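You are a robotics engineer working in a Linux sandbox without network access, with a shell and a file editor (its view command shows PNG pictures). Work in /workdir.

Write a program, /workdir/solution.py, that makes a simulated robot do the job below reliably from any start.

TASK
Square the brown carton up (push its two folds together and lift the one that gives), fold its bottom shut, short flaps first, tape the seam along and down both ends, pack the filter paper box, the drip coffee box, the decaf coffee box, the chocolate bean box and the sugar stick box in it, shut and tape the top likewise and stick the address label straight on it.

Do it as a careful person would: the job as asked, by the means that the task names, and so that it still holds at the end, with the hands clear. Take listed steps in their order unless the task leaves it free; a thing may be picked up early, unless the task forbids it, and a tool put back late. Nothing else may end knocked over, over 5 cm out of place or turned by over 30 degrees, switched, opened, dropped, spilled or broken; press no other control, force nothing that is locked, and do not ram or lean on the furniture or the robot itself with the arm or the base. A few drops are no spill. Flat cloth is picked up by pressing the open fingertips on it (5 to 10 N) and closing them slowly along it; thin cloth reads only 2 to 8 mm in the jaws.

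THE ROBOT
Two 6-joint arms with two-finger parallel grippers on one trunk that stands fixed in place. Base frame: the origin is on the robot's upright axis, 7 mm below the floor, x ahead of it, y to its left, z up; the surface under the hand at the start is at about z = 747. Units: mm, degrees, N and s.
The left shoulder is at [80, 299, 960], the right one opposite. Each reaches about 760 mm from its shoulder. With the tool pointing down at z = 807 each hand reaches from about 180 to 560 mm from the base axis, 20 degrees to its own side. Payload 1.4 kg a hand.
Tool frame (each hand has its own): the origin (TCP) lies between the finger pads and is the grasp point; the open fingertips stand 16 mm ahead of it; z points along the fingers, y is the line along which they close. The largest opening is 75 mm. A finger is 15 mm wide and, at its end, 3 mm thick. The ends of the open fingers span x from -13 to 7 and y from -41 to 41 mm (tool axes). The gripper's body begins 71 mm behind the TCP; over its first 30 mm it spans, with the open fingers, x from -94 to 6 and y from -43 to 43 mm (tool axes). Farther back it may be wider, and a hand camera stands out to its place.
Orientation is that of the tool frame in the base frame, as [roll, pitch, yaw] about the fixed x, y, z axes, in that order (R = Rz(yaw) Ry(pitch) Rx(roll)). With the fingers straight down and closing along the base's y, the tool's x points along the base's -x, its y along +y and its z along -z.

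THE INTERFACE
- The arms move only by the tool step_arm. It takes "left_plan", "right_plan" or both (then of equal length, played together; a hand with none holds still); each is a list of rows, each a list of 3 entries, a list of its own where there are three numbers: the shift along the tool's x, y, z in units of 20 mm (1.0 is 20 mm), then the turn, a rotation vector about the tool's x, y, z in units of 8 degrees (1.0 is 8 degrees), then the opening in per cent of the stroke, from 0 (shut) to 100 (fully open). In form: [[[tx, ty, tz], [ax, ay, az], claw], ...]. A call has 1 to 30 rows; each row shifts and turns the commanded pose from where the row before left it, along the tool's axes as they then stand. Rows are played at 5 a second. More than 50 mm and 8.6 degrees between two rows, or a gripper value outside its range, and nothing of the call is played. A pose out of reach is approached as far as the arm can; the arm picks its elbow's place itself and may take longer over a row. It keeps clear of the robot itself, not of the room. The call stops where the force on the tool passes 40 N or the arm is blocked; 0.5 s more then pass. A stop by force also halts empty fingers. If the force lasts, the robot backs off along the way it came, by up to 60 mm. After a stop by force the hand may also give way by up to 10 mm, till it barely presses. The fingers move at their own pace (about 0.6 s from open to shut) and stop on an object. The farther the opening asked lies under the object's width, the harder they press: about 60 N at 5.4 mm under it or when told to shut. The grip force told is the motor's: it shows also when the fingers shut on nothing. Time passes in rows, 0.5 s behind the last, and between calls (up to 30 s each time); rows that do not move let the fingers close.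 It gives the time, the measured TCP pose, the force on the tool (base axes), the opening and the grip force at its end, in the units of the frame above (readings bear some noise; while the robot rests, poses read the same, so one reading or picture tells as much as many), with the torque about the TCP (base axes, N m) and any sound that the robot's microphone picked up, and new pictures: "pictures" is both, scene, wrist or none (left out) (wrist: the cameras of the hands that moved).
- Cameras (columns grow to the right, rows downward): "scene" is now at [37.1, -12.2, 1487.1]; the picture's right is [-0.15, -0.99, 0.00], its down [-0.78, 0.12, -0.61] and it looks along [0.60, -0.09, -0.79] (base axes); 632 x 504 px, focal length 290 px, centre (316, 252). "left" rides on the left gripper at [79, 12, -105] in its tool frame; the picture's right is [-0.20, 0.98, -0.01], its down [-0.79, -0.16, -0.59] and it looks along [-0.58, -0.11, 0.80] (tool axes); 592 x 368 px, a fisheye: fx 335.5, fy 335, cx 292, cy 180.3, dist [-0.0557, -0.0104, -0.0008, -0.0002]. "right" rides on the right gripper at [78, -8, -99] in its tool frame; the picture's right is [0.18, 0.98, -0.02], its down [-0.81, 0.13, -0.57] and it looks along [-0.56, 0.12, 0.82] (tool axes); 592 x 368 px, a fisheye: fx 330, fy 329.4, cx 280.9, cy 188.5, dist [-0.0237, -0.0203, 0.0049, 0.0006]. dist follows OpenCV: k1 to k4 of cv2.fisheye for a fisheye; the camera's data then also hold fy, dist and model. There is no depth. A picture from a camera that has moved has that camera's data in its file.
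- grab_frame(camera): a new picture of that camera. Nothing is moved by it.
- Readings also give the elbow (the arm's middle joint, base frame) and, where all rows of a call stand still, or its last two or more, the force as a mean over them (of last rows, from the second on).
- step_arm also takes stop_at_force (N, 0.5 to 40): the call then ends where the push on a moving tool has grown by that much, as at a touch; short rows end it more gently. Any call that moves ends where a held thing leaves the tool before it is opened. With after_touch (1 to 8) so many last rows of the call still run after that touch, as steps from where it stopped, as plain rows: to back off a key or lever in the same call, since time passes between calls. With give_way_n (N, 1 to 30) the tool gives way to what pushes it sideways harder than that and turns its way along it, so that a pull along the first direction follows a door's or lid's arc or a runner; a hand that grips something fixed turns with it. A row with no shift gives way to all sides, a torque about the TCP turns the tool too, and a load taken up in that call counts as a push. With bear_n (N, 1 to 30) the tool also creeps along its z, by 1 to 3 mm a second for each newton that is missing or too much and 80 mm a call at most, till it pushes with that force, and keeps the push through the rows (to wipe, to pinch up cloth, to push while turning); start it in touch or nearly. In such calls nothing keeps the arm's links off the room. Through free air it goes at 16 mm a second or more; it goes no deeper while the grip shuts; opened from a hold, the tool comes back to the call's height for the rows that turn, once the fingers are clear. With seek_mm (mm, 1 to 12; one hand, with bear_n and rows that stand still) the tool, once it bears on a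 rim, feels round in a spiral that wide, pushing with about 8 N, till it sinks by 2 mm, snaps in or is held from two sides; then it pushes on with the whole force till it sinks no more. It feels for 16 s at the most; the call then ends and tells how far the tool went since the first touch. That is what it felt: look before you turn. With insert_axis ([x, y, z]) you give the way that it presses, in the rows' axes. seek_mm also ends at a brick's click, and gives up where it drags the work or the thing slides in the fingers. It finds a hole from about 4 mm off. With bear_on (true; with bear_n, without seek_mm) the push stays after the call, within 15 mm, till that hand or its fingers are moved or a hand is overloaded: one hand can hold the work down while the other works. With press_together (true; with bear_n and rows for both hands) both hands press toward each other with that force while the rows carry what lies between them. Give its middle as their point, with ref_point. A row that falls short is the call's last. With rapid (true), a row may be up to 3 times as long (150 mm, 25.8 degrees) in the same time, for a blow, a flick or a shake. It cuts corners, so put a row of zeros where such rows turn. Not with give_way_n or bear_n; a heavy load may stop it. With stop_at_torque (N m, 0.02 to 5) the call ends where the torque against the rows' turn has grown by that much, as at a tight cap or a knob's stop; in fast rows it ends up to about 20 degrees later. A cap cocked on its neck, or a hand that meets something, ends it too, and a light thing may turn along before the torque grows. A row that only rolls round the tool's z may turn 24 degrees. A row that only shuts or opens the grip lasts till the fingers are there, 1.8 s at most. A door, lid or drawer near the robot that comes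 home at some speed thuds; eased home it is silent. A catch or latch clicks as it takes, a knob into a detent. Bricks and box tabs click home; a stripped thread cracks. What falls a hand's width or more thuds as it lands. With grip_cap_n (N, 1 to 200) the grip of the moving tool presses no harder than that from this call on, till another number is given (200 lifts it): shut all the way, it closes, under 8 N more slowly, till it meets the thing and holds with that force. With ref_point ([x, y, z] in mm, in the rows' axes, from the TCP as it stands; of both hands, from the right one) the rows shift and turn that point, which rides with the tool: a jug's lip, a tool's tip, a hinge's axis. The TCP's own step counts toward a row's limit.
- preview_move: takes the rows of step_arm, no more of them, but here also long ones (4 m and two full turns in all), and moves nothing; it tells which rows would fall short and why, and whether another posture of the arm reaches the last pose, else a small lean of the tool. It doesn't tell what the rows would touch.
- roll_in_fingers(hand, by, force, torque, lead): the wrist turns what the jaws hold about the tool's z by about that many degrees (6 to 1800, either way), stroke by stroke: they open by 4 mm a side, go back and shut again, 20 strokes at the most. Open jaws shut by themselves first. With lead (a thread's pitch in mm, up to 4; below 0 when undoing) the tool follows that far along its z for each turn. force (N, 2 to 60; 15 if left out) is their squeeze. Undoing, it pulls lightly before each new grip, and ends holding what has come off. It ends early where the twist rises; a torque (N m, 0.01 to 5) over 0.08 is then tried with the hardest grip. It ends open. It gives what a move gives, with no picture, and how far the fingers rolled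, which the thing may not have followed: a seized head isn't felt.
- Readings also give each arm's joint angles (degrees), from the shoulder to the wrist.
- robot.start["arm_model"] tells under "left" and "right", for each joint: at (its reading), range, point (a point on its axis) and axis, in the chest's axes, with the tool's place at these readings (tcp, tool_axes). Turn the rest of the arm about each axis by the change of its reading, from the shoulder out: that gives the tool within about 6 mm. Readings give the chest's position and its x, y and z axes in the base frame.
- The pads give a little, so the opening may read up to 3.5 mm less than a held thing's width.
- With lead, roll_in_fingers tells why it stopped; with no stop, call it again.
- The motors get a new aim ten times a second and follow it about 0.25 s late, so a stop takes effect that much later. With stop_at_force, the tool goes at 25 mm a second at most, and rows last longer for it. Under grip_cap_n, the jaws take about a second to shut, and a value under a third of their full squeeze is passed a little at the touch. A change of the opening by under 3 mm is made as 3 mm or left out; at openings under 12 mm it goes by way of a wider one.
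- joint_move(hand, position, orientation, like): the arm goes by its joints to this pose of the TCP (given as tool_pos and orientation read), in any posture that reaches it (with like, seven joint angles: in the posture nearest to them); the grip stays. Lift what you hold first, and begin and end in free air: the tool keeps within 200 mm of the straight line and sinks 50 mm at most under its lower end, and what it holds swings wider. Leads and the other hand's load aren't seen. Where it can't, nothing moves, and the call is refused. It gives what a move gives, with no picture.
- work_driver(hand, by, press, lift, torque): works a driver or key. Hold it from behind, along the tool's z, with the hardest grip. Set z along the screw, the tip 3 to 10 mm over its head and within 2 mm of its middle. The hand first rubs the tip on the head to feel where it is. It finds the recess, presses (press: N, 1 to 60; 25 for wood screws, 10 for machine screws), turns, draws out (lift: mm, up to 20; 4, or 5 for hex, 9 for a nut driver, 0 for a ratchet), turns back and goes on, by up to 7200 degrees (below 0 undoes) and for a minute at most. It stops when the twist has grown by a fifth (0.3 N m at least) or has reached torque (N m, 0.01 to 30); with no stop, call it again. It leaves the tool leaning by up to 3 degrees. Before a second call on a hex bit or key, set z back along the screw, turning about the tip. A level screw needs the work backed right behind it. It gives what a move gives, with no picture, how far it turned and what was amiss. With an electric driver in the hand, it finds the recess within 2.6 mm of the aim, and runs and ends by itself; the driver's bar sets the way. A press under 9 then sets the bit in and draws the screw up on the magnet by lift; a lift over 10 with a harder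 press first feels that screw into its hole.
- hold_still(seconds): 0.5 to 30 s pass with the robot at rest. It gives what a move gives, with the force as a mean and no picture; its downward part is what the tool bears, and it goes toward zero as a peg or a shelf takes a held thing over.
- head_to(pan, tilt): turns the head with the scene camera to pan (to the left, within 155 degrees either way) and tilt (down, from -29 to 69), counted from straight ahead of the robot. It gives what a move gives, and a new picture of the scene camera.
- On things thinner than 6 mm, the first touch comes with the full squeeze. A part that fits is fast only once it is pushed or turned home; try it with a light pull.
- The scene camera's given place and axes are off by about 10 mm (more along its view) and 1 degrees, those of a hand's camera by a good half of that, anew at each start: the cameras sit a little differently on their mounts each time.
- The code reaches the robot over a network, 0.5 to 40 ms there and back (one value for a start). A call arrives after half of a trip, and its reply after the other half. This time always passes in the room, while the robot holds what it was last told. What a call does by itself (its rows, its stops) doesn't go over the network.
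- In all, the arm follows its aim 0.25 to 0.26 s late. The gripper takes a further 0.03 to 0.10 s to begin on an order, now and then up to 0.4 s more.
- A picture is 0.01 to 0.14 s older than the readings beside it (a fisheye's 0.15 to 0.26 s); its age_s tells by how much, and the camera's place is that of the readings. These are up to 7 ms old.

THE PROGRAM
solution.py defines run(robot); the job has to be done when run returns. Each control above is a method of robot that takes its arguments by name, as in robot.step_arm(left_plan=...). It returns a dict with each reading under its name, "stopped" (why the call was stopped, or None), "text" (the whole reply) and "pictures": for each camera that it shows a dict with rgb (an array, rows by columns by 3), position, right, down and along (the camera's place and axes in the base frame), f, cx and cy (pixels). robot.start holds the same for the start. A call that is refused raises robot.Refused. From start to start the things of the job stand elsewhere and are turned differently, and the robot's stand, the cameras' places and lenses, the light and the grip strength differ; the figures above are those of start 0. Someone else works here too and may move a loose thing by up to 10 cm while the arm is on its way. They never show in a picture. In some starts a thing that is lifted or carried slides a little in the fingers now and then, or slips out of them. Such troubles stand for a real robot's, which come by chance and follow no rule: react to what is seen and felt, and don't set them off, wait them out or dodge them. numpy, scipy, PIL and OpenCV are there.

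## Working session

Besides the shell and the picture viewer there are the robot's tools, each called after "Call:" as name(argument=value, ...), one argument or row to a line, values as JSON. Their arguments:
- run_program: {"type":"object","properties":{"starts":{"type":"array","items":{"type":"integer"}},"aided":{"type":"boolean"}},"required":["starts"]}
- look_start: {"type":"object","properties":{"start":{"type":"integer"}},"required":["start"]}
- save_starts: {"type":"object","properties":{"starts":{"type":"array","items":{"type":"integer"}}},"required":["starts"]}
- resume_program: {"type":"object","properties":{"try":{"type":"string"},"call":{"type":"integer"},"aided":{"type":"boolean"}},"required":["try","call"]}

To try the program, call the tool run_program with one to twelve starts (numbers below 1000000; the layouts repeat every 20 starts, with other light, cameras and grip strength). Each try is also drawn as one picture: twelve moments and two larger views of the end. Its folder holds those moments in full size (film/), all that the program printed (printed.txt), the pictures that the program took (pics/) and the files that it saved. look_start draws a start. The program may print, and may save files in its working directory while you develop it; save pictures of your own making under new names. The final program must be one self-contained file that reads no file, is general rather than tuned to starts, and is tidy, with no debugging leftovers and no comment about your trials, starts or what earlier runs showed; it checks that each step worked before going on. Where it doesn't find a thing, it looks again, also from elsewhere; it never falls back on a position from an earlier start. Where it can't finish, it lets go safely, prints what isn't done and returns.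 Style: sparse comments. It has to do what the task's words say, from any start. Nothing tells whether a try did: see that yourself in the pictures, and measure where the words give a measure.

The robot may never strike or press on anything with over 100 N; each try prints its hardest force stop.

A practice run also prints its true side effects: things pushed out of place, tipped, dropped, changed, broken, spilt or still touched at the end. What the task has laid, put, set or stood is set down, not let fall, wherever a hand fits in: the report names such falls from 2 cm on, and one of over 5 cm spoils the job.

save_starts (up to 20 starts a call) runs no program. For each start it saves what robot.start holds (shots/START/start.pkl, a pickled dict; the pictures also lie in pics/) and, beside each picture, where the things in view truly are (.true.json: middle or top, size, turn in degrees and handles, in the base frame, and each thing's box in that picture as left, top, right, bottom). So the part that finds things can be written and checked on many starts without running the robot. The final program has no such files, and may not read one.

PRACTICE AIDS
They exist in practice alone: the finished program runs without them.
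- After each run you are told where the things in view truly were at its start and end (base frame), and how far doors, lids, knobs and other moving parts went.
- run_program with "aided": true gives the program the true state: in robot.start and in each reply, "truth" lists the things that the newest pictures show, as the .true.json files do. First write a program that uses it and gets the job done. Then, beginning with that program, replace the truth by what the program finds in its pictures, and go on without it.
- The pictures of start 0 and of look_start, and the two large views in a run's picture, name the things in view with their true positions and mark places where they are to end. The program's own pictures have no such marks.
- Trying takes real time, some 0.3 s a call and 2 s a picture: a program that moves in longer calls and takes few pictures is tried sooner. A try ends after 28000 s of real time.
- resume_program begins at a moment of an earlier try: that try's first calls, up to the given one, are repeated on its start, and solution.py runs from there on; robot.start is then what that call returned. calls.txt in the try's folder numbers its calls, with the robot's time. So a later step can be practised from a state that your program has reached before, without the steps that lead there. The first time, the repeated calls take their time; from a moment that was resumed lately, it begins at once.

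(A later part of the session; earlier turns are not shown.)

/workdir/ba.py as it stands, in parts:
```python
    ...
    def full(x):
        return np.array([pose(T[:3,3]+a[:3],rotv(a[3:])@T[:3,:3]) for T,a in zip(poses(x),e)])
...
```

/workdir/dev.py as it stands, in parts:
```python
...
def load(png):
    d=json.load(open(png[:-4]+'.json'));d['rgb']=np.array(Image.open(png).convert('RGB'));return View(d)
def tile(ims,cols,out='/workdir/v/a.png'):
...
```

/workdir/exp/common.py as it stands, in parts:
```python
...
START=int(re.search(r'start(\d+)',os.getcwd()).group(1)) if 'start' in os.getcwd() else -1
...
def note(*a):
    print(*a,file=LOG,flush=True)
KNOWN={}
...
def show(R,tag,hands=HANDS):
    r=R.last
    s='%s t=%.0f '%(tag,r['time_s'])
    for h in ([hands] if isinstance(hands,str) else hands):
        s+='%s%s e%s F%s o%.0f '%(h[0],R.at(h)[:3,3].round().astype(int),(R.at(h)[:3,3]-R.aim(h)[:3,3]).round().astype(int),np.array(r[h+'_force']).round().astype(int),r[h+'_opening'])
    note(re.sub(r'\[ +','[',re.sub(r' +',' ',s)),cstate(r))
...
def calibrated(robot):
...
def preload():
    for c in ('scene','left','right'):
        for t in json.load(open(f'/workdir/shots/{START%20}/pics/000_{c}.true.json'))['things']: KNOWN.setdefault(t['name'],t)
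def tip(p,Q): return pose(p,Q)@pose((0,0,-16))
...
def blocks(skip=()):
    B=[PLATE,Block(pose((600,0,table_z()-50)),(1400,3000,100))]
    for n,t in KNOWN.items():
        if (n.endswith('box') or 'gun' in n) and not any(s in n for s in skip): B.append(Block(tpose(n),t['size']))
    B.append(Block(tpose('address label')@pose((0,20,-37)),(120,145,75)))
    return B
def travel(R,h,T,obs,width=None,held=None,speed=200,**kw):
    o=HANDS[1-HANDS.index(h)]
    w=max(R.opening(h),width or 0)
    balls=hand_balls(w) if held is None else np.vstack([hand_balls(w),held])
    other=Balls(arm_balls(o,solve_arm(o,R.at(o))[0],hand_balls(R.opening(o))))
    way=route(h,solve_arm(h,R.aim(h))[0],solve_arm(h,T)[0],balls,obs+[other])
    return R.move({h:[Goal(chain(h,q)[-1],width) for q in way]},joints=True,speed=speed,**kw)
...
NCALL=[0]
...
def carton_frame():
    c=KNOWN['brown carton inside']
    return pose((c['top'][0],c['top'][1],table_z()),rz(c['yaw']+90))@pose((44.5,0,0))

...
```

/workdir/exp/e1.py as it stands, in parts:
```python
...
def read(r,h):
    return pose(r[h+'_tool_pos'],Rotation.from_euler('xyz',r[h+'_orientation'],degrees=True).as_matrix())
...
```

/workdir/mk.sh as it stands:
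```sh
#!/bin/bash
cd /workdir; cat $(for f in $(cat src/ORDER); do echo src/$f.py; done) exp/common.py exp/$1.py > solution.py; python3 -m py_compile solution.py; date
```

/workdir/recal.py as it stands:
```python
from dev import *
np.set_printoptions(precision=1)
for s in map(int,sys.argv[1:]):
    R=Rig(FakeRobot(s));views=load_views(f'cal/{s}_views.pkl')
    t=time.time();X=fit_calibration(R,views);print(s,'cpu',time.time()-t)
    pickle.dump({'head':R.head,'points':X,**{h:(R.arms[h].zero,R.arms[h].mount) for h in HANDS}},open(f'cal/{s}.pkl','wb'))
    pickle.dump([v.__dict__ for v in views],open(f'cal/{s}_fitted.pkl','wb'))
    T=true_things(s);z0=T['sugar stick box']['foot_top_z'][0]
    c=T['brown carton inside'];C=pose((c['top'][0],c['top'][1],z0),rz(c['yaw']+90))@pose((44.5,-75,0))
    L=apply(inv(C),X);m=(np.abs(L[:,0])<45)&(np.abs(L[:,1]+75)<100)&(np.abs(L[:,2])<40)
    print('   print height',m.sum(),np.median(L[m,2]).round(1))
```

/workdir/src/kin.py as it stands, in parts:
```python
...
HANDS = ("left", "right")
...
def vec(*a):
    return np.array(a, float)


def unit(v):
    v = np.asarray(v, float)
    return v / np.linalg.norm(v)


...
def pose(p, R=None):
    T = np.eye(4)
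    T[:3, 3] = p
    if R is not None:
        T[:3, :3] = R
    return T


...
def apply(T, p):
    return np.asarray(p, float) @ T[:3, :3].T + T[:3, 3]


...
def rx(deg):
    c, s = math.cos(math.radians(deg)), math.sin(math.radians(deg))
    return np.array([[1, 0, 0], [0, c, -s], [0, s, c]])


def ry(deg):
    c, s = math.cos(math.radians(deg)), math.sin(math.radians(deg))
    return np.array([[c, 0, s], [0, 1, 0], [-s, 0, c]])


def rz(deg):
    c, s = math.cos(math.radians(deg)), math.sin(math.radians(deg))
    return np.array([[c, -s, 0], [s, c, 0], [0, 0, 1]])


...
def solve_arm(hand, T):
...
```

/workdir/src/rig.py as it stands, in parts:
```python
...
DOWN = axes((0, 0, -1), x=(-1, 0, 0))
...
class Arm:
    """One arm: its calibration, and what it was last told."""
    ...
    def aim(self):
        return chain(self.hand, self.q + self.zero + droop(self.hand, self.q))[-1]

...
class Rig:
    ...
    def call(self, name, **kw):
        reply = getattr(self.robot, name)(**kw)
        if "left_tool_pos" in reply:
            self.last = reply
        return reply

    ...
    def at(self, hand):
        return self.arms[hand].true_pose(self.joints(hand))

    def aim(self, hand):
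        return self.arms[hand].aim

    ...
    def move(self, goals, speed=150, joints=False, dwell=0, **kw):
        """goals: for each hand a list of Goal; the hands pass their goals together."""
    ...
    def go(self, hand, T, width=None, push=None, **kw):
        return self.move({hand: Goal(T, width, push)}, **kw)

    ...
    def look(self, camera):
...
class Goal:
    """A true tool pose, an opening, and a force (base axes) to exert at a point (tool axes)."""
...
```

View /workdir/start0/pics/000_scene.png

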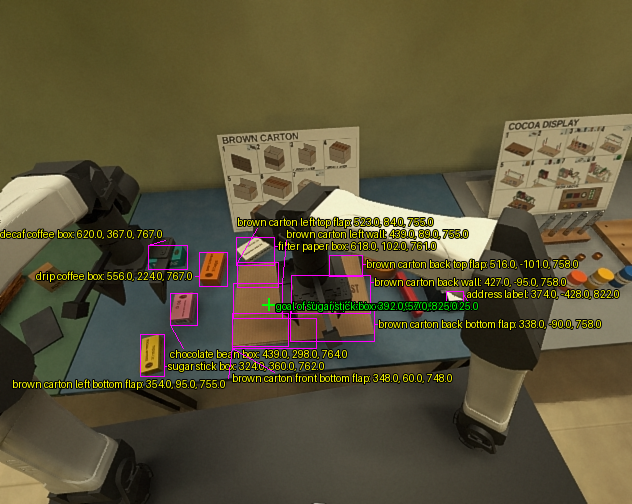

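```bash
cd /workdir && (OMP_NUM_THREADS=1 python3 recal.py 1 2 4 5 6 7 8 9 > /tmp/r1.txt 2>&1 & OMP_NUM_THREADS=1 python3 recal.py 10 11 13 14 15 16 17 19 > /tmp/r2.txt 2>&1; wait); cut -c1-250 /tmp/r1.txt /tmp/r2.txt | grep -v calibration | paste - - | cut -c1-120; grep calibration /tmp/r1.txt /tmp/r2.txt | sed 's/.*miss/miss/' ; python3 -c "
import json;d=json.load(open('/workdir/cal/0_truth.json'))
for k,v in (d.items() if isinstance(d,dict) else enumerate(d)): print(k,str(v)[:330])"
```

```text
1 cpu 7.910900115966797	   print height 147 8.9
2 cpu 7.886699914932251	   print height 163 11.0
4 cpu 7.009044170379639	   print height 140 9.4
5 cpu 6.913644790649414	   print height 92 7.6
6 cpu 8.16936182975769	   print height 117 8.0
7 cpu 5.859271764755249	   print height 135 10.8
8 cpu 6.899220943450928	   print height 140 9.8
9 cpu 6.510283470153809	   print height 61 12.2
10 cpu 7.9418230056762695	   print height 107 7.4
11 cpu 7.2845234870910645	   print height 126 9.8
13 cpu 6.4273765087127686	   print height 140 9.2
14 cpu 7.117077350616455	   print height 145 6.9
15 cpu 7.713921308517456	   print height 135 9.2
16 cpu 6.972815990447998	   print height 163 7.2
17 cpu 6.820476055145264	   print height 106 10.9
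19 cpu 7.874558448791504	   print height 120 9.2
miss 0.2809353802741125 tips [ 0.  -0.1  0.5 -0.5  0.   0.2  0.4 -1.   1.3] 506
miss 0.26485850446703546 tips [ 0.  -1.1 -1.7 -0.7  0.2  0.  -1.   0.5 -1.9] 596
miss 0.24804477557919585 tips [ 0.  -1.1 -1.6 -0.1 -0.   0.7  0.1  0.6 -0.5] 466
miss 0.2526586582776553 tips [ 0.  -1.3 -1.1 -0.   0.7  0.9 -0.6  0.4 -0.5] 411
miss 0.2954080469535532 tips [ 0.   0.2  0.5  0.5  0.3 -0.3 -0.1 -0.8  0.8] 442
miss 0.250104236647933 tips [ 0.  -0.3 -0.8 -0.7  0.3  0.2 -0.1 -0.1 -0.6] 472
miss 0.2742065033539238 tips [ 0.   0.1 -1.  -0.6  0.1 -0.1  0.3 -0.2  0.7] 481
miss 0.2500743283995527 tips [ 0.  -0.9  0.  -0.3  0.4] 315
miss 0.2595186536068276 tips [ 0.  -1.3 -1.2 -1.3 -0.1  0.1  0.5  0.5 -0.6] 479
miss 0.26177617616936577 tips [ 0.  -0.1 -2.  -0.   0.1  0.3  0.3  0.3  0.3] 370
miss 0.2725346369034285 tips [ 0.  -0.2 -0.2 -0.5  0.8  0.7 -0.2 -0.6  0.3] 399
miss 0.26649037533263253 tips [ 0.  -0.3 -1.4 -0.9  0.2 -0.   0.  -0.7 -0.2] 491
miss 0.261500899138176 tips [ 0.   0.1 -0.8  0.5 -0.1  0.3  0.1  0.2  0.2] 479
miss 0.2675207862114173 tips [ 0.  -0.4 -1.9 -0.9 -0.4  0.1  0.   0.3 -1.1] 531
miss 0.2770649181270186 tips [ 0.  -0.2 -0.8 -0.3 -0.4  0.  -0.  -0.3  0.6] 378
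miss 0.2754218044556759 tips [ 0.   0.1  0.3 -0.9  0.7  0.  -0.1 -0.6  0.3] 405
brown carton {'name': 'brown carton', 'centre': [436.0, 54.0, 748.0], 'size': [220.0, 101.0, 4.0], 'yaw': -94.0, 'tilt': 0, 'foot_top_z': [747.0, 750.0]}
filter paper box {'name': 'filter paper box', 'centre': [618.0, 102.0, 761.0], 'size': [100.0, 55.0, 28.0], 'yaw': 123.0, 'tilt': 0, 'foot_top_z': [747.0, 775.0]}
brown carton inside {'name': 'brown carton inside', 'top': [392.0, 57.0, 825.0], 'size': [208.0, 138.0], 'yaw': -94.0}
drip coffee box {'name': 'drip coffee box', 'centre': [556.0, 224.0, 767.0], 'size': [95.0, 52.0, 40.0], 'yaw': -10.0, 'tilt': 0, 'foot_top_z': [747.0, 787.0]}
decaf coffee box {'name': 'decaf coffee box', 'centre': [620.0, 367.0, 767.0], 'size': [95.0, 52.0, 40.0], 'yaw': 90.0, 'tilt': 0, 'foot_top_z': [747.0, 787.0]}
chocolate bean box {'name': 'chocolate bean box', 'centre': [439.0, 298.0, 764.0], 'size': [75.0, 48.0, 34.0], 'yaw': 178.0, 'tilt': 0, 'foot_top_z': [747.0, 781.0]}
sugar stick box {'name': 'sugar stick box', 'centre': [324.0, 360.0, 762.0], 'size': [85.0, 40.0, 30.0], 'yaw': 8.0, 'tilt': 0, 'foot_top_z': [747.0, 777.0]}
address label {'name': 'address label', 'centre': [374.0, -428.0, 822.0], 'size': [76.0, 100.0, 0.0], 'yaw': -94.0, 'tilt': 0, 'foot_top_z': [821.0, 823.0]}
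brown carton back bottom flap {'name': 'brown carton back bottom flap', 'centre': [338.0, -90.0, 758.0], 'handles': [[306.0, -124.0, 758.0]], 'moves': 'turns', 'axis': [-0.06, -1.0, 0.0], 'pivot': [377.0, -92.0, 758.0], 'now': 0.0, 'shut_open': [90.0, 0.0]}
brown carton front bottom flap {'name': 'brown carton front bottom flap', 'centre': [348.0, 60.0, 748.0], 'handles': [[320.0, 97.0, 748.0]], 'moves': 'turns', 'axis': [0.06, 1.0, 0.0], 'pivot': [386.0, 57.0, 748.0], 'now': 0.0, 'shut_open': [90.0, 0.0]}
brown carton back wall {'name': 'brown carton back wall', 'centre': [427.0, -95.0, 758.0], 'moves': 'turns', 'axis': [-1.0, 0.06, 0.0], 'pivot': [420.0, -205.0, 756.0], 'now': 178.0, 'shut_open': [90.0, 0.0]}
brown carton left bottom flap {'name': 'brown carton left bottom flap', 'centre': [354.0, 95.0, 755.0], 'handles': [[323.0, 72.0, 756.0]], 'moves': 'turns', 'axis': [-0.06, -1.0, 0.03], 'pivot': [392.0, 92.0, 755.0], 'now': 0.0, 'shut_open': [90.0, 0.0]}
brown carton left wall {'name': 'brown carton left wall', 'centre': [439.0, 89.0, 755.0], 'moves': 'turns', 'axis': [-1.0, 0.06, 0.0], 'pivot': [434.0, 14.0, 756.0], 'now': 2.0, 'shut_open': [90.0, 0.0]}
brown carton back top flap {'name': 'brown carton back top flap', 'centre': [516.0, -101.0, 758.0], 'handles': [[545.0, -103.0, 758.0]], 'moves': 'turns', 'axis': [0.06, 1.0, 0.0], 'pivot': [478.0, -99.0, 758.0], 'now': 0.0, 'shut_open': [90.0, 0.0]}
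brown carton front top flap {'name': 'brown carton front top flap', 'centre': [525.0, 49.0, 748.0], 'handles': [[555.0, 47.0, 748.0]], 'moves': 'turns', 'axis': [-0.06, -1.0, 0.0], 'pivot': [487.0, 51.0, 748.0], 'now': 0.0, 'shut_open': [90.0, 0.0]}
brown carton left top flap {'name': 'brown carton left top flap', 'centre': [523.0, 84.0, 755.0], 'handles': [[553.0, 82.0, 755.0]], 'moves': 'turns', 'axis': [0.06, 1.0, -0.03], 'pivot': [485.0, 86.0, 755.0], 'now': 0.0, 'shut_open': [90.0, 0.0]}
slate coaster {'name': 'slate coaster', 'centre': [440.0, 673.0, 751.0], 'size': [120.0, 75.0, 8.0], 'yaw': 35.0, 'tilt': 0, 'foot_top_z': [747.0, 755.0]}
label feeder {'name': 'label feeder', 'centre': [407.0, -430.0, 784.0], 'size': [120.0, 118.0, 75.0], 'yaw': -94.0, 'tilt': 0, 'foot_top_z': [747.0, 822.0]}
red tape gun {'name': 'red tape gun', 'centre': [468.0, -283.0, 776.0], 'size': [307.0, 125.0, 58.0], 'yaw': 6.0, 'tilt': 0, 'foot_top_z': [747.0, 805.0], 'handles': [[377.0, -311.0, 776.0]]}
roast sample tin {'name': 'roast sample tin', 'centre': [350.0, -766.0, 778.0], 'size': [37.0, 37.0, 62.0], 'yaw': -94.0, 'tilt': 0, 'foot_top_z': [747.0, 809.0]}
size sign {'name': 'size sign', 'centre': [588.0, 686.0, 782.0], 'size': [56.0, 28.0, 70.0], 'yaw': -40.0, 'tilt': 0, 'foot_top_z': [747.0, 817.0]}
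riser post {'name': 'riser post', 'centre': [525.0, -780.0, 808.0], 'size': [15.0, 15.0, 113.0], 'yaw': -94.0, 'tilt': 0, 'foot_top_z': [752.0, 865.0]}
```

```bash
cd /workdir && cat > lay.py <<'E'
from dev import *
ims=[]
S=0.25
for s in range(20):
    T=json.load(open(f'cal/{s}_truth.json'))
    im=np.full((int(900*S),int(1500*S),3),255,np.uint8)
    P=lambda p:(int((750-p[1])*S),int((880-p[0])*S))
    def rect(c,yaw,size,col,th=1):
        pts=apply(pose((c[0],c[1],0),rz(yaw)),np.array([[-1,-1,0],[1,-1,0],[1,1,0],[-1,1,0]])*vec(size[0],size[1],0)/2)
        cv2.polylines(im,[np.array([P(p) for p in pts])],True,col,th)
    rect((50,0),0,(200,820),(150,150,150))
    c=T['brown carton'];C=pose(c['centre'],rz(c['yaw']+90))
    rect(apply(C,(0,-75,0)),c['yaw']+90,(253,370),(150,90,0))
    for n,t in T.items():
        if n.endswith('box'): rect(t['centre'],t['yaw'],t['size'],(0,0,255))
        elif 'gun' in n: rect(t['centre'],t['yaw'],t['size'],(255,0,0))
        elif 'label' in n: rect(t['centre'],t['yaw'],t['size'],(0,150,0))
        elif 'carton' not in n and 'size' in t and 'centre' in t: rect(t['centre'],t['yaw'],t['size'],(200,0,200))
    cv2.putText(im,'%d z%d'%(s,T['sugar stick box']['foot_top_z'][0]),(2,12),0,0.4,(0,0,0))
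    cv2.drawMarker(im,P((400,0)),(0,0,0),0,8)
    cv2.rectangle(im,(0,0),(im.shape[1]-1,im.shape[0]-1),(0,0,0))
    ims.append(im)
tile(ims,4)
E
python3 lay.py
```

```text
Traceback (most recent call last):
  File "/workdir/lay.py", line 12, in <module>
    c=T['brown carton'];C=pose(c['centre'],rz(c['yaw']+90))
      ~^^^^^^^^^^^^^^^^
KeyError: 'brown carton'
```

View /workdir/v/a.png

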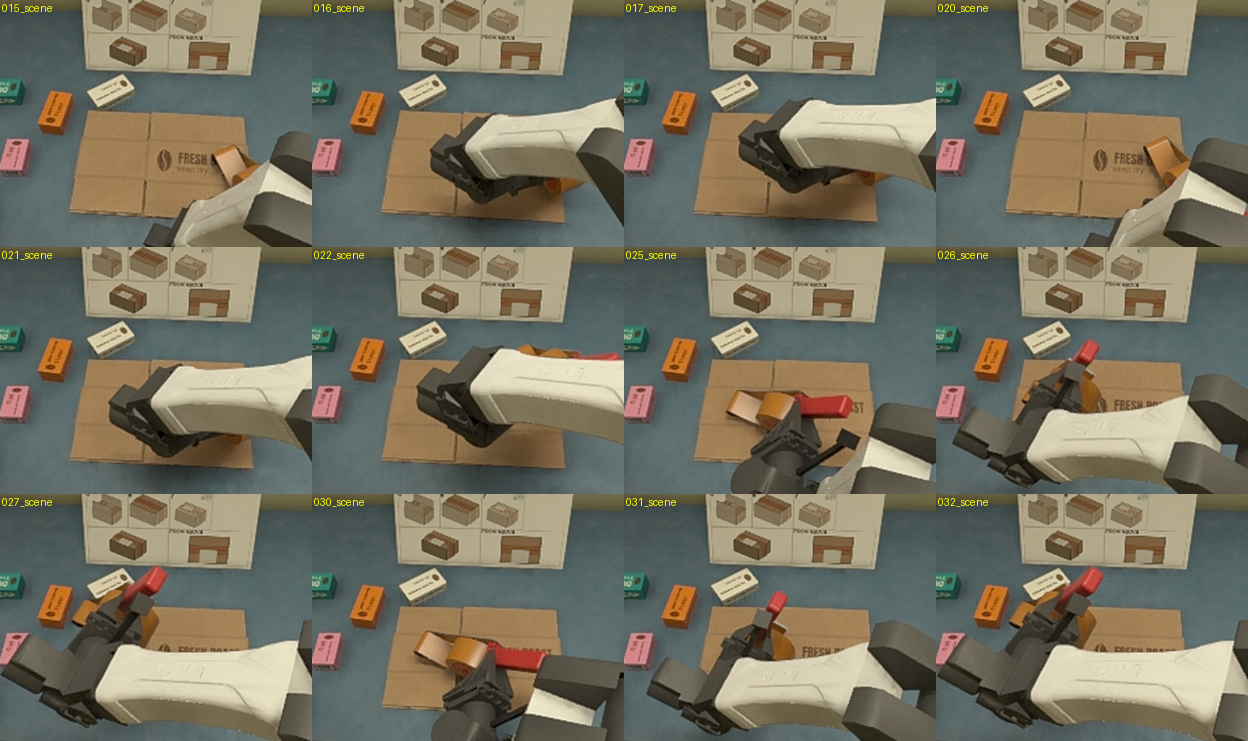

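```bash
cd /workdir && sed -i "s/    c=T\['brown carton'\];C=pose(c\['centre'\],rz(c\['yaw'\]+90))/    T={**true_things(s),**T};c=T['brown carton inside'];C=pose(c['top'],rz(c['yaw']+90))@pose((44.5,0,0))/" lay.py && python3 lay.py && echo ok
```

```text
ok
```

View /workdir/v/a.png

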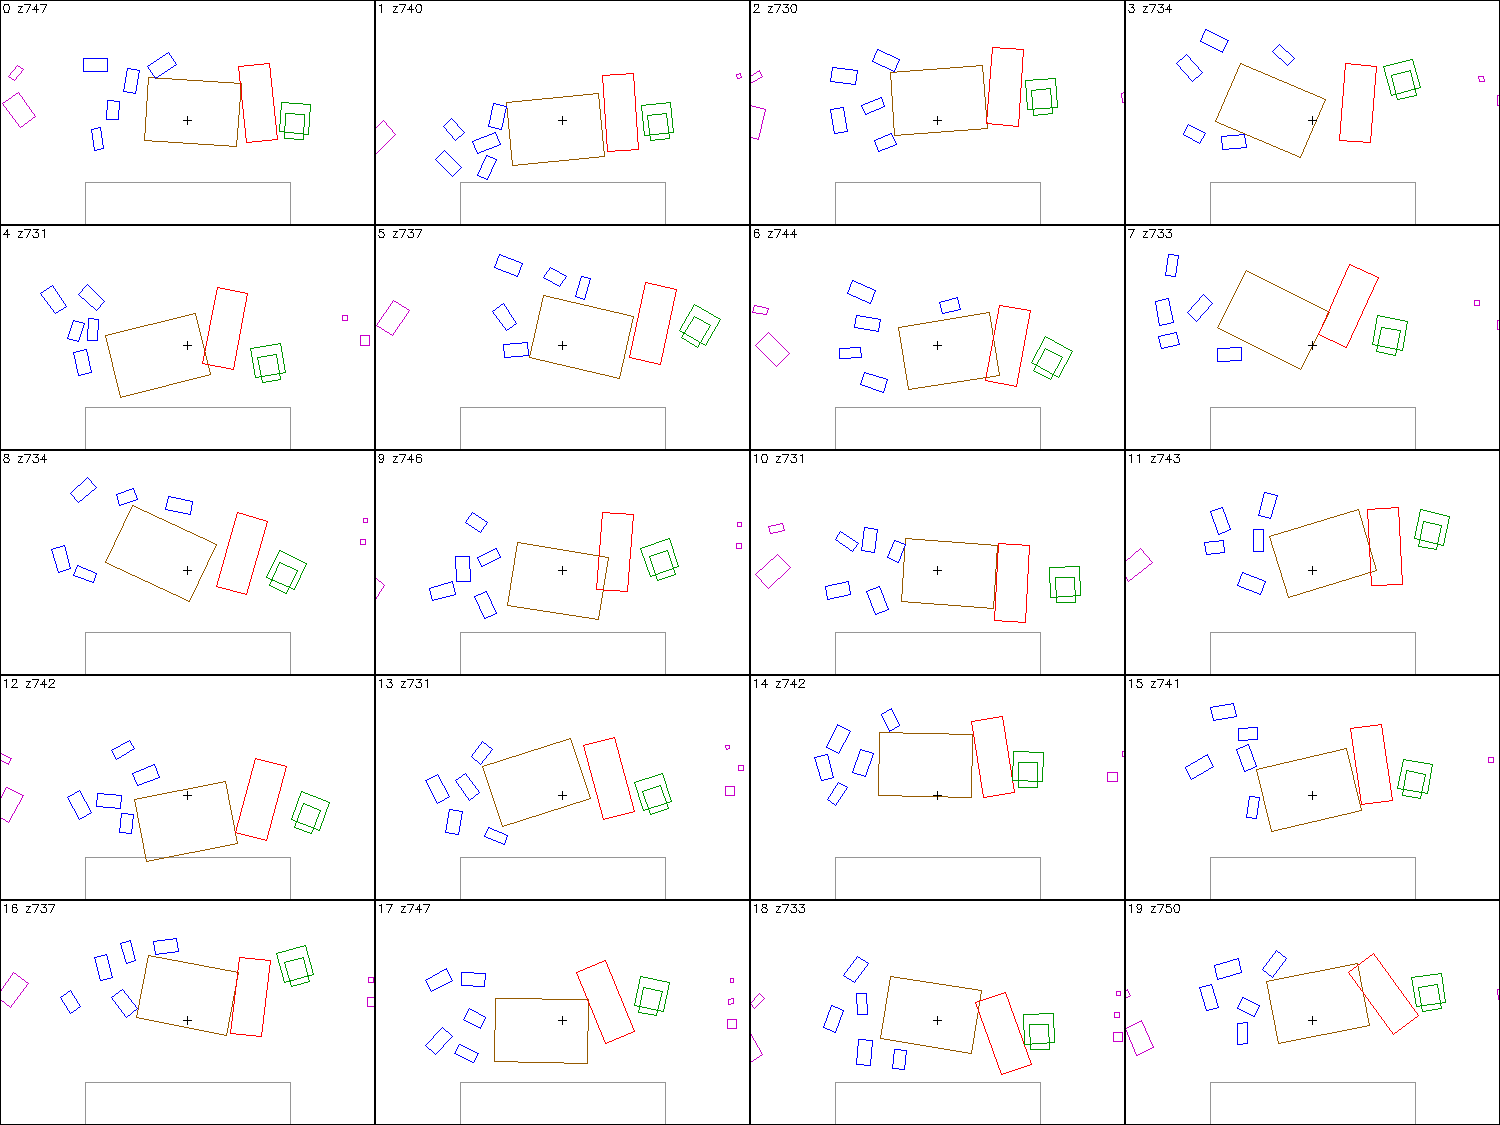

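```bash
cd /workdir && cat >> exp/common.py <<'E'
def checkpoint(R,name,**extra):
    os.makedirs('/workdir/ck',exist_ok=True)
    pickle.dump(dict(arms={h:R.arms[h].__dict__ for h in HANDS},head=R.head,known=KNOWN,n=NCALL[0],start=START,extra=extra),open('/workdir/ck/%s.pkl'%name,'wb'))
    note('CK',name,os.path.basename(os.getcwd()),'call',NCALL[0])
def resumed(robot,name):
    global START
    d=pickle.load(open('/workdir/ck/%s.pkl'%name,'rb'))
    R=Rig.__new__(Rig);R.robot=robot;R.last=robot.start;R.head=d['head'];R.arms={}
    for h in HANDS: R.arms[h]=Arm.__new__(Arm);R.arms[h].__dict__.update(d['arms'][h])
    KNOWN.update(d['known']);NCALL[0]=d['n'];START=d['start']
    return R,d['extra']
E
cat > exp/e11.py <<'E'
def run(robot):
    R=calibrated(robot);preload()
    C=carton_frame();z0=C[2,3]
    RL=rx(-35)@ry(-10)@DOWN
    L=lambda y,z: C@tip((0,y,z),RL)
    Rr=lambda y,z,t=-18: C@tip((0,y,z),rx(t)@ry(-15)@DOWN)
    travel(R,'left',L(125,50),blocks(),0);travel(R,'right',Rr(-275,70),blocks(),0)
    R.move({'left':L(125,1),'right':Rr(-275,0)},speed=60)
    R.move({'left':Goal(L(125,1),push=(0,0,-3)),'right':Goal(Rr(-275,0),push=(0,0,-3))},dwell=2);show(R,'touch')
    zl,zr=[apply(R.at(h),(0,0,16))[2]-z0 for h in HANDS];note(zl,zr)
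    checkpoint(R,'sq0',C=C,zl=zl,zr=zr)
    R.move({'left':L(112,zl),'right':Rr(-264,zr+1)},speed=30,pictures='both');show(R,'in')
    def both(a,F,dn=1):
        y=-114-150*math.cos(math.radians(a));z=150*math.sin(math.radians(a))
        d=C[:3,:3]@unit((0,112-y,-z))*F
        return Goal(L(112,zl),push=-d*(1,1,0)+(0,0,-dn)),Goal(Rr(y,zr+1+z),push=d)
    span=lambda: np.linalg.norm(apply(R.at('left'),(0,0,16))-apply(R.at('right'),(0,0,16)))
    for a,F in ((0,3),(0,5),(5,5),(10,5),(10,7),(10,9),(10,12),(10,15),(10,18),(10,21)):
        l,r=both(a,F);R.move({'left':l,'right':r},speed=30,dwell=2,pictures='scene');show(R,'a%d F%d span %.0f'%(a,F,span()))
        if KNOWN['brown carton left wall']['now']>8: break
    checkpoint(R,'sq1',C=C,zl=zl,zr=zr)
E
./mk.sh e11
```

```text
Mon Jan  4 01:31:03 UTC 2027
```

Call:
run_program(
  starts=[0],
  aided=true,
)

```text
start 0: the program ran to its end; ended at 31 s after 19 calls; force stops 0; side effects: mo carton is still touched; mo carton back is still touched; picture: runs/016_start0/film.png
truly, at the start (base frame, mm): brown carton middle [436.0, 54.0, 748.0], turned -94.0 degrees; filter paper box middle [618.0, 102.0, 761.0], turned 123.0 degrees; brown carton inside top [392.0, 57.0, 825.0], turned -94.0 degrees; drip coffee box middle [556.0, 224.0, 767.0], turned -10.0 degrees; decaf coffee box middle [620.0, 367.0, 767.0], turned 90.0 degrees; chocolate bean box middle [439.0, 298.0, 764.0], turned 178.0 degrees; sugar stick box middle [324.0, 360.0, 762.0], turned 8.0 degrees; address label middle [374.0, -428.0, 822.0], turned -94.0 degrees; brown carton back bottom flap middle [338.0, -90.0, 758.0], turned to 0.0 degrees (shut 90.0, open 0.0); brown carton front bottom flap middle [348.0,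 60.0, 748.0], turned to 0.0 degrees (shut 90.0, open 0.0); brown carton back wall middle [427.0, -95.0, 758.0], turned to 178.0 degrees (shut 90.0, open 0.0); brown carton left bottom flap middle [354.0, 95.0, 755.0], turned to 0.0 degrees (shut 90.0, open 0.0); brown carton left wall middle [439.0, 89.0, 755.0], turned to 2.0 degrees (shut 90.0, open 0.0); brown carton back top flap middle [516.0, -101.0, 758.0], turned to 0.0 degrees (shut 90.0, open 0.0); brown carton front top flap middle [525.0, 49.0, 748.0], turned to 0.0 degrees (shut 90.0, open 0.0); brown carton left top flap middle [523.0, 84.0, 755.0], turned to 0.0 degrees (shut 90.0, open 0.0)
truly, at the end (base frame, mm): brown carton middle [437.0, 53.0, 748.0], turned -94.0 degrees; filter paper box middle [618.0, 102.0, 761.0], turned 123.0 degrees; brown carton inside top [392.0, 55.0, 825.0], turned -94.0 degrees; drip coffee box middle [556.0, 224.0, 767.0], turned -10.0 degrees; decaf coffee box middle [620.0, 367.0, 767.0], turned 90.0 degrees; chocolate bean box middle [439.0, 298.0, 764.0], turned 178.0 degrees; sugar stick box middle [324.0, 360.0, 762.0], turned 8.0 degrees; address label middle [374.0, -428.0, 822.0], turned -94.0 degrees; brown carton left wall middle [439.0, 90.0, 768.0], turned to 11.8 degrees (shut 90.0, open 0.0); red tape gun middle [468.0, -283.0, 776.0], turned 6.0 degrees; brown carton left top flap middle [524.0, 84.0, 768.0], turned to -0.0 degrees (shut 90.0, open 0.0); brown carton back wall middle [428.0, -94.0, 783.0], turned to 168.2 degrees (shut 90.0, open 0.0); brown carton right bottom flap middle [341.0, -126.0, 764.0], turned to -0.0 degrees (shut 90.0, open 0.0); brown carton left bottom flap middle [354.0, 95.0, 768.0], turned to -0.0 degrees (shut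 90.0, open 0.0); brown carton back bottom flap middle [339.0, -88.0, 783.0], turned to -0.0 degrees (shut 90.0, open 0.0); brown carton back top flap middle [516.0, -99.0, 783.0], turned to -0.0 degrees (shut 90.0, open 0.0)
truly, parts that move: brown carton back bottom flap turns from 90 (shut) to 0 (open) degrees: 0 at the start, 0 to 0 on the way, -0 at the end; brown carton front bottom flap turns from 90 (shut) to 0 (open) degrees: 0 at the start, 0 to 0 on the way, 0 at the end; brown carton back wall turns from 90 (shut) to 0 (open) degrees: 178 at the start, 168.2 to 178 on the way, 168.2 at the end; brown carton left bottom flap turns from 90 (shut) to 0 (open) degrees: 0 at the start, 0 to 0 on the way, -0 at the end; brown carton left wall turns from 90 (shut) to 0 (open) degrees: 2 at the start, 2 to 11.8 on the way, 11.8 at the end; brown carton back top flap turns from 90 (shut) to 0 (open) degrees: 0 at the start, 0 to 0 on the way, -0 at the end; brown carton front top flap turns from 90 (shut) to 0 (open) degrees: 0 at the start, 0 to 0 on the way, -0 at the end; brown carton left top flap turns from 90 (shut) to 0 (open) degrees: 0 at the start, 0 to 0 on the way, -0 at the end
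```

```bash
cd /workdir && ./L; tail -3 $(ls -d runs/* | tail -1)/calls.txt | cut -c1-150
```

```text
runs/016_start0
touch t=18 l[440 188 754] e[-3 0 -3] F[-1 1 5] o0 r[410 -214 757] e[-3 2 -1] F[0 0 4] o0  C[436  54 748] y-94 t0 bw=178 lw=2 
-2.136370541160886 -0.790605665753219
CK sq0 016_start0 call 8
in t=19 l[441 183 754] e[-1 9 1] F[-2 4 4] o0 r[413 -206 758] e[-1 -2 0] F[0 0 1] o0  C[436  54 748] y-94 t0 bw=178 lw=2 
a0 F3 span 378 t=20 l[440 178 754] e[-1 3 1] F[-1 7 5] o0 r[412 -203 757] e[-2 1 -1] F[-2 -2 1] o0  C[436  52 748] y-94 t0 bw=178 lw=2 
a0 F5 span 377 t=21 l[440 177 754] e[-2 3 1] F[0 6 3] o0 r[412 -202 757] e[-2 2 -1] F[-2 -4 3] o0  C[436  52 748] y-94 t0 bw=178 lw=2 
a5 F5 span 376 t=22 l[440 177 754] e[-2 3 1] F[0 8 6] o0 r[413 -202 768] e[-1 2 -3] F[-1 -4 -1] o0  C[437  53 752] y-93 t2 bw=178 lw=2 
a10 F5 span 375 t=24 l[440 177 754] e[-2 2 1] F[1 8 8] o0 r[413 -201 781] e[-1 2 -3] F[-1 -5 -1] o0  C[437  53 755] y-94 t4 bw=178 lw=2 
a10 F7 span 374 t=25 l[440 177 755] e[-2 2 1] F[-1 10 6] o0 r[414 -200 781] e[-1 2 -3] F[-1 -8 0] o0  C[437  53 755] y-94 t4 bw=178 lw=2 
a10 F9 span 373 t=26 l[440 176 755] e[-2 1 1] F[0 11 6] o0 r[414 -199 782] e[-1 3 -2] F[-1 -9 -1] o0  C[437  53 756] y-94 t4 bw=178 lw=2 
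a10 F12 span 371 t=28 l[440 175 755] e[-2 0 2] F[0 13 4] o0 r[414 -198 782] e[0 4 -2] F[-2 -13 -1] o0  C[437  53 756] y-93 t4 bw=178 lw=2 
a10 F15 span 369 t=29 l[439 174 756] e[-3 -1 2] F[0 16 5] o0 r[414 -197 783] e[0 5 -1] F[-2 -15 0] o0  C[437  53 756] y-93 t4 bw=178 lw=2 
a10 F18 span 366 t=30 l[439 173 756] e[-3 -2 2] F[0 19 4] o0 r[414 -196 783] e[0 6 -1] F[-1 -18 1] o0  C[437  53 756] y-93 t4 bw=178 lw=2 
a10 F21 span 363 t=31 l[439 172 756] e[-3 -3 2] F[1 21 2] o0 r[414 -194 783] e[0 8 -1] F[-3 -19 2] o0  C[437  53 748] y-94 t0 bw=168 lw=12 
CK sq1 016_start0 call 19
17 28.6 s step_arm
18 29.8 s step_arm
19 30.9 s step_arm
```

```bash
cd /workdir
cat > exp/e12.py <<'E'
def run(robot):
    R,x=resumed(robot,'sq1');C,zl,zr=x['C'],x['zl'],x['zr']
    RL=rx(-35)@ry(-10)@DOWN
    L=lambda y,z: C@tip((0,y,z),RL)
    Rr=lambda y,z,t=-18,p=-15: C@tip((0,y,z),rx(t)@ry(p)@DOWN)
    def both(a,F,dn=1,beta=None):
        y=-114-150*math.cos(math.radians(a));z=150*math.sin(math.radians(a))
        d=C[:3,:3]@unit((0,112-y,-z))*F
        if beta: d=C[:3,:3]@rx(-beta)[:,1]*F
        return Goal(L(112,zl),push=-d*(1,1,0)+(0,0,-dn)),Goal(Rr(y,zr+1+z,np.interp(a,(20,90),(-18,-35)),np.interp(a,(30,135),(-15,-40))),push=d)
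    for a,F in ((15,10),(22,5),(30,4),(45,3),(60,2.5),(75,2),(90,2),(100,2)):
        l,r=both(a,F);R.move({'left':l,'right':r},speed=40,dwell=1,pictures='scene' if a in (45,100) else 'none');show(R,'a%d'%a)
    checkpoint(R,'sq2',**x)
    R.move({'right':both(100,4,beta=72)[1]},dwell=2);show(R,'steep')
    R.move({'left':[Goal(L(115,zl+2)),Goal(L(220,80))]},speed=60,pictures='scene');show(R,'left off')
    for a,F in ((110,3),(120,2.5),(130,2.5),(135,2.5),(125,1),(110,0.5),(100,0)):
        R.move({'right':both(a,F,beta=75)[1]},speed=40,dwell=1,pictures='scene');show(R,'a%d'%a,'right')
    R.go('right',pose((0,-30,50))@R.aim('right'),speed=40,pictures='scene');show(R,'off')
    R.call('hold_still',seconds=15);R.look('scene');show(R,'wait')
    checkpoint(R,'sq3',**x)
E
./mk.sh e12; cat > /tmp/t.py <<'E'
from dev import *
def tip(p,Q): return pose(p,Q)@pose((0,0,-16))
C=pose((436,54,743),rz(-4))
for a in (60,90,110,135):
    y=-114-150*math.cos(math.radians(a));z=150*math.sin(math.radians(a))
    print(a,*solve_arm('right',C@tip((0,y,z),rx(np.interp(a,(20,90),(-18,-35)))@ry(np.interp(a,(30,135),(-15,-40)))@DOWN)))
E
PYTHONPATH=. python3 /tmp/t.py
```

```text
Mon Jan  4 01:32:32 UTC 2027Traceback (most recent call last):
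  File "/tmp/t.py", line 1, in <module>
    from dev import *
  File "/workdir/dev.py", line 3, in <module>
    exec(open(f'/workdir/src/{f}.py').read())
    ~~~~^^^^^^^^^^^^^^^^^^^^^^^^^^^^^^^^^^^^^
  File "<string>", line 5, in <module>
ModuleNotFoundError: No module named 'cv2'
```

```bash
cd /workdir && cp /tmp/t.py t.py && python3 t.py
```

```text
60 [ 36.63  37.1   80.31  62.2  124.91  34.98] 25.79778828078583
90 [ 46.92  53.17  51.47  81.75 134.03  44.09] 6.248731130756099
110 [ 51.7   68.31  25.44  92.73 136.91  47.48] -4.727285360196774
135 [ 56.29  79.21  13.76  92.77 140.9   49.93] -11.610025105863201
```

```bash
cd /workdir && python3 - <<'E'
s=open('exp/e12.py').read()
s=s.replace("        return Goal(L(112,zl),","        sh=np.interp(a,(30,100),(0,-125));y+=sh\n        return Goal(L(112+sh,zl),").replace("L(115,zl+2)","L(-10,zl+2)").replace("L(220,80)","L(120,80)").replace("(-15,-40)","(-15,-25)")
open('exp/e12.py','w').write(s)
E
./mk.sh e12
```

```text
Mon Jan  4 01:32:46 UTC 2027
```

Call:
resume_program(
  try="016_start0",
  call=19,
  aided=true,
)

```text
start 0: the program crashed; ended at 44 s after 10 calls; force stops 1, the hardest at 40 N; side effects: none; picture: runs/017_start0/film.png
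truly, at the start (base frame, mm): brown carton middle [436.0, 54.0, 748.0], turned -94.0 degrees; filter paper box middle [618.0, 102.0, 761.0], turned 123.0 degrees; brown carton inside top [392.0, 57.0, 825.0], turned -94.0 degrees; drip coffee box middle [556.0, 224.0, 767.0], turned -10.0 degrees; decaf coffee box middle [620.0, 367.0, 767.0], turned 90.0 degrees; chocolate bean box middle [439.0, 298.0, 764.0], turned 178.0 degrees; sugar stick box middle [324.0, 360.0, 762.0], turned 8.0 degrees; address label middle [374.0, -428.0, 822.0], turned -94.0 degrees; brown carton back bottom flap middle [338.0, -90.0, 758.0], turned to 0.0 degrees (shut 90.0, open 0.0); brown carton front bottom flap middle [348.0, 60.0, 748.0], turned to 0.0 degrees (shut 90.0, open 0.0); brown carton back wall middle [427.0, -95.0, 758.0], turned to 178.0 degrees (shut 90.0, open 0.0); brown carton left bottom flap middle [354.0, 95.0, 755.0], turned to 0.0 degrees (shut 90.0, open 0.0); brown carton left wall middle [439.0, 89.0, 755.0], turned to 2.0 degrees (shut 90.0, open 0.0); brown carton back top flap middle [516.0, -101.0, 758.0], turned to 0.0 degrees (shut 90.0, open 0.0); brown carton front top flap middle [525.0, 49.0, 748.0], turned to 0.0 degrees (shut 90.0, open 0.0); brown carton left top flap middle [523.0, 84.0, 755.0], turned to 0.0 degrees (shut 90.0, open 0.0)
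truly, at the end (base frame, mm): brown carton middle [441.0, 42.0, 748.0], turned -93.0 degrees; filter paper box middle [625.0, 98.0, 761.0], turned 123.0 degrees; brown carton inside top [396.0, 44.0, 825.0], turned -93.0 degrees; drip coffee box middle [556.0, 224.0, 767.0], turned -10.0 degrees; decaf coffee box middle [620.0, 367.0, 767.0], turned 90.0 degrees; chocolate bean box middle [439.0, 298.0, 764.0], turned 178.0 degrees; sugar stick box middle [324.0, 360.0, 762.0], turned 8.0 degrees; address label middle [374.0, -428.0, 822.0], turned -94.0 degrees; brown carton left wall middle [443.0, 77.0, 755.0], turned to 2.0 degrees (shut 90.0, open 0.0); brown carton left top flap middle [528.0, 72.0, 755.0], turned to -0.2 degrees (shut 90.0, open 0.0); brown carton left bottom flap middle [358.0, 81.0, 756.0], turned to -0.9 degrees (shut 90.0, open 0.0); brown carton front top flap middle [530.0, 37.0, 749.0], turned to 0.5 degrees (shut 90.0, open 0.0); brown carton front bottom flap middle [352.0, 46.0, 749.0], turned to 1.2 degrees (shut 90.0, open 0.0); brown carton back wall middle [433.0, -108.0, 758.0], turned to 178.0 degrees (shut 90.0, open 0.0); red tape gun middle [468.0, -286.0, 776.0], turned 5.0 degrees; brown carton back bottom flap middle [344.0, -103.0, 758.0], turned to 0.0 degrees (shut 90.0, open 0.0)
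truly, parts that move: brown carton back bottom flap turns from 90 (shut) to 0 (open) degrees: 0 at the start, 0 to 0 on the way, 0 at the end; brown carton front bottom flap turns from 90 (shut) to 0 (open) degrees: 0 at the start, 0 to 1.3 on the way, 1.2 at the end; brown carton back wall turns from 90 (shut) to 0 (open) degrees: 178 at the start, 166 to 178 on the way, 178 at the end; brown carton left bottom flap turns from 90 (shut) to 0 (open) degrees: 0 at the start, -0.9 to 0 on the way, -0.9 at the end; brown carton left wall turns from 90 (shut) to 0 (open) degrees: 2 at the start, 2 to 14 on the way, 2 at the end; brown carton back top flap turns from 90 (shut) to 0 (open) degrees: 0 at the start, -1 to 0 on the way, -1 at the end; brown carton front top flap turns from 90 (shut) to 0 (open) degrees: 0 at the start, -0.2 to 0.5 on the way, 0.5 at the end; brown carton left top flap turns from 90 (shut) to 0 (open) degrees: 0 at the start, -0.2 to 0.1 on the way, -0.2 at the end
Traceback (most recent call last):
  File "solution.py", line 800, in run
    l,r=both(a,F);R.move({'left':l,'right':r},speed=40,dwell=1,pictures='scene' if a in (45,100) else 'none');show(R,'a%d'%a)
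                  ~~~~~~^^^^^^^^^^^^^^^^^^^^^^^^^^^^^^^^^^^^^^^^^^^^^^^^^^^^^^^^^^^^^^^^^^^^^^^^^^^^^^^^^^^^^
  File "solution.py", line 343, in move
    return self.play(paths, **kw)
           ~~~~~~~~~^^^^^^^^^^^^^
  File "solution.py", line 299, in play
    raise Trouble(reply["stopped"] or "an arm fell short of its goal")
<run_path>.Trouble: stopped in row 4 (left hand): the force on the tool passed its limit at 40 N (the readings are from after the stop); the commanded pose is now the measured one
```

```bash
cd /workdir && ./L; tail -3 $(ls -d runs/* | tail -1)/calls.txt | cut -c1-150
```

```text
runs/017_start0
a15 t=32 l[440 175 755] e[-2 0 1] F[0 11 5] o0 r[415 -196 796] e[0 4 0] F[-1 -11 0] o0  C[437  52 751] y-93 t1 bw=166 lw=14 
a22 t=34 l[441 177 755] e[-1 2 1] F[0 9 8] o0 r[413 -196 813] e[-2 -2 -1] F[-1 -6 0] o0  C[437  53 760] y-94 t6 bw=172 lw=8 
a30 t=35 l[441 177 755] e[-1 2 1] F[-1 7 6] o0 r[411 -191 833] e[-5 -7 0] F[-1 -7 0] o0  C[436  54 766] y-94 t9 bw=172 lw=8 
a45 t=36 l[440 174 755] e[0 26 1] F[0 13 8] o0 r[413 -185 861] e[-2 1 -2] F[1 -3 -1] o0  C[437  55 776] y-94 t15 bw=174 lw=6 
a60 t=38 l[442 167 755] e[4 45 1] F[-2 17 13] o0 r[414 -181 885] e[-1 -1 -2] F[0 -3 -1] o0  C[438  53 784] y-94 t19 bw=174 lw=6 
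a75 t=40 l[444 160 755] e[7 65 1] F[-3 22 18] o0 r[412 -177 901] e[-4 -7 0] F[-2 -6 0] o0  C[439  50 788] y-95 t21 bw=174 lw=6 
a90 t=41 l[445 153 755] e[11 85 1] F[-4 24 20] o0 r[410 -175 911] e[-6 -17 6] F[-2 -7 2] o0  C[439  47 792] y-96 t23 bw=174 lw=6 
  !call 27 stopped in row 4 (left hand): the force on the tool passed its limit at 40 N (the readings
27 42.1 s step_arm
28 42.9 s joint_move
29 43.6 s joint_move
```

```bash
cd /workdir && python3 - <<'E'
s=open('exp/e12.py').read()
s=s.replace("((15,10),(22,5),(30,4),(45,3),(60,2.5),(75,2),(90,2),(100,2))","((15,22),(22,20),(30,17),(45,13),(60,10),(75,8),(90,7),(100,6))").replace("L(112+sh,zl),push=-d*(1,1,0)+(0,0,-dn)","L(112+sh,zl+np.interp(a,(20,60,90),(0,3,6))),push=-d*(1,1,0)")
s=s.replace("both(100,4,beta=72)","both(100,8,beta=72)").replace("((110,3),(120,2.5),(130,2.5),(135,2.5),(125,1),(110,0.5),(100,0))","((110,6),(120,5),(130,4.5),(135,4),(125,2),(110,1),(100,0))")
open('exp/e12.py','w').write(s)
E
./mk.sh e12
```

```text
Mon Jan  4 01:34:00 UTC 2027
```

Call:
resume_program(
  try="016_start0",
  call=19,
  aided=true,
)

```text
start 0: the program ran to its end; ended at 75 s after 20 calls; force stops 0; side effects: none; picture: runs/018_start0/film.png
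truly, at the start (base frame, mm): brown carton middle [436.0, 54.0, 748.0], turned -94.0 degrees; filter paper box middle [618.0, 102.0, 761.0], turned 123.0 degrees; brown carton inside top [392.0, 57.0, 825.0], turned -94.0 degrees; drip coffee box middle [556.0, 224.0, 767.0], turned -10.0 degrees; decaf coffee box middle [620.0, 367.0, 767.0], turned 90.0 degrees; chocolate bean box middle [439.0, 298.0, 764.0], turned 178.0 degrees; sugar stick box middle [324.0, 360.0, 762.0], turned 8.0 degrees; address label middle [374.0, -428.0, 822.0], turned -94.0 degrees; brown carton back bottom flap middle [338.0, -90.0, 758.0], turned to 0.0 degrees (shut 90.0, open 0.0); brown carton front bottom flap middle [348.0, 60.0, 748.0], turned to 0.0 degrees (shut 90.0, open 0.0); brown carton back wall middle [427.0, -95.0, 758.0], turned to 178.0 degrees (shut 90.0, open 0.0); brown carton left bottom flap middle [354.0, 95.0, 755.0], turned to 0.0 degrees (shut 90.0, open 0.0); brown carton left wall middle [439.0, 89.0, 755.0], turned to 2.0 degrees (shut 90.0, open 0.0); brown carton back top flap middle [516.0, -101.0, 758.0], turned to 0.0 degrees (shut 90.0, open 0.0); brown carton front top flap middle [525.0, 49.0, 748.0], turned to 0.0 degrees (shut 90.0, open 0.0); brown carton left top flap middle [523.0, 84.0, 755.0], turned to 0.0 degrees (shut 90.0, open 0.0)
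truly, at the end (base frame, mm): brown carton middle [433.0, -61.0, 748.0], turned -94.0 degrees; filter paper box middle [623.0, 99.0, 761.0], turned 122.0 degrees; brown carton inside top [389.0, -58.0, 825.0], turned -94.0 degrees; drip coffee box middle [556.0, 224.0, 767.0], turned -10.0 degrees; decaf coffee box middle [620.0, 367.0, 767.0], turned 90.0 degrees; chocolate bean box middle [439.0, 298.0, 764.0], turned 178.0 degrees; sugar stick box middle [324.0, 360.0, 762.0], turned 8.0 degrees; address label middle [374.0, -428.0, 822.0], turned -94.0 degrees; brown carton back wall middle [433.0, -71.0, 902.0], turned to 93.6 degrees (shut 90.0, open 0.0); brown carton left wall middle [442.0, 45.0, 825.0], turned to 86.4 degrees (shut 90.0, open 0.0); brown carton right wall middle [425.0, -178.0, 825.0], turned to 86.4 degrees (shut 90.0, open 0.0); brown carton back bottom flap middle [344.0, -64.0, 902.0], turned to 0.0 degrees (shut 90.0, open 0.0); brown carton right bottom flap middle [340.0, -171.0, 825.0], turned to -0.0 degrees (shut 90.0, open 0.0); brown carton left bottom flap middle [357.0, 52.0, 825.0], turned to -0.0 degrees (shut 90.0, open 0.0); brown carton left top flap middle [526.0, 38.0, 825.0], turned to 1.1 degrees (shut 90.0, open 0.0); brown carton back top flap middle [521.0, -78.0, 902.0], turned to -0.0 degrees (shut 90.0, open 0.0)
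truly, parts that move: brown carton back bottom flap turns from 90 (shut) to 0 (open) degrees: 0 at the start, 0 to 0 on the way, 0 at the end; brown carton front bottom flap turns from 90 (shut) to 0 (open) degrees: 0 at the start, 0 to 0.2 on the way, 0.2 at the end; brown carton back wall turns from 90 (shut) to 0 (open) degrees: 178 at the start, 45 to 178 on the way, 93.6 at the end; brown carton left bottom flap turns from 90 (shut) to 0 (open) degrees: 0 at the start, 0 to 0 on the way, -0 at the end; brown carton left wall turns from 90 (shut) to 0 (open) degrees: 2 at the start, 2 to 135 on the way, 86.4 at the end; brown carton back top flap turns from 90 (shut) to 0 (open) degrees: 0 at the start, 0 to 0 on the way, -0 at the end; brown carton front top flap turns from 90 (shut) to 0 (open) degrees: 0 at the start, 0 to 0 on the way, 0 at the end; brown carton left top flap turns from 90 (shut) to 0 (open) degrees: 0 at the start, 0 to 3.6 on the way, 1.1 at the end
```

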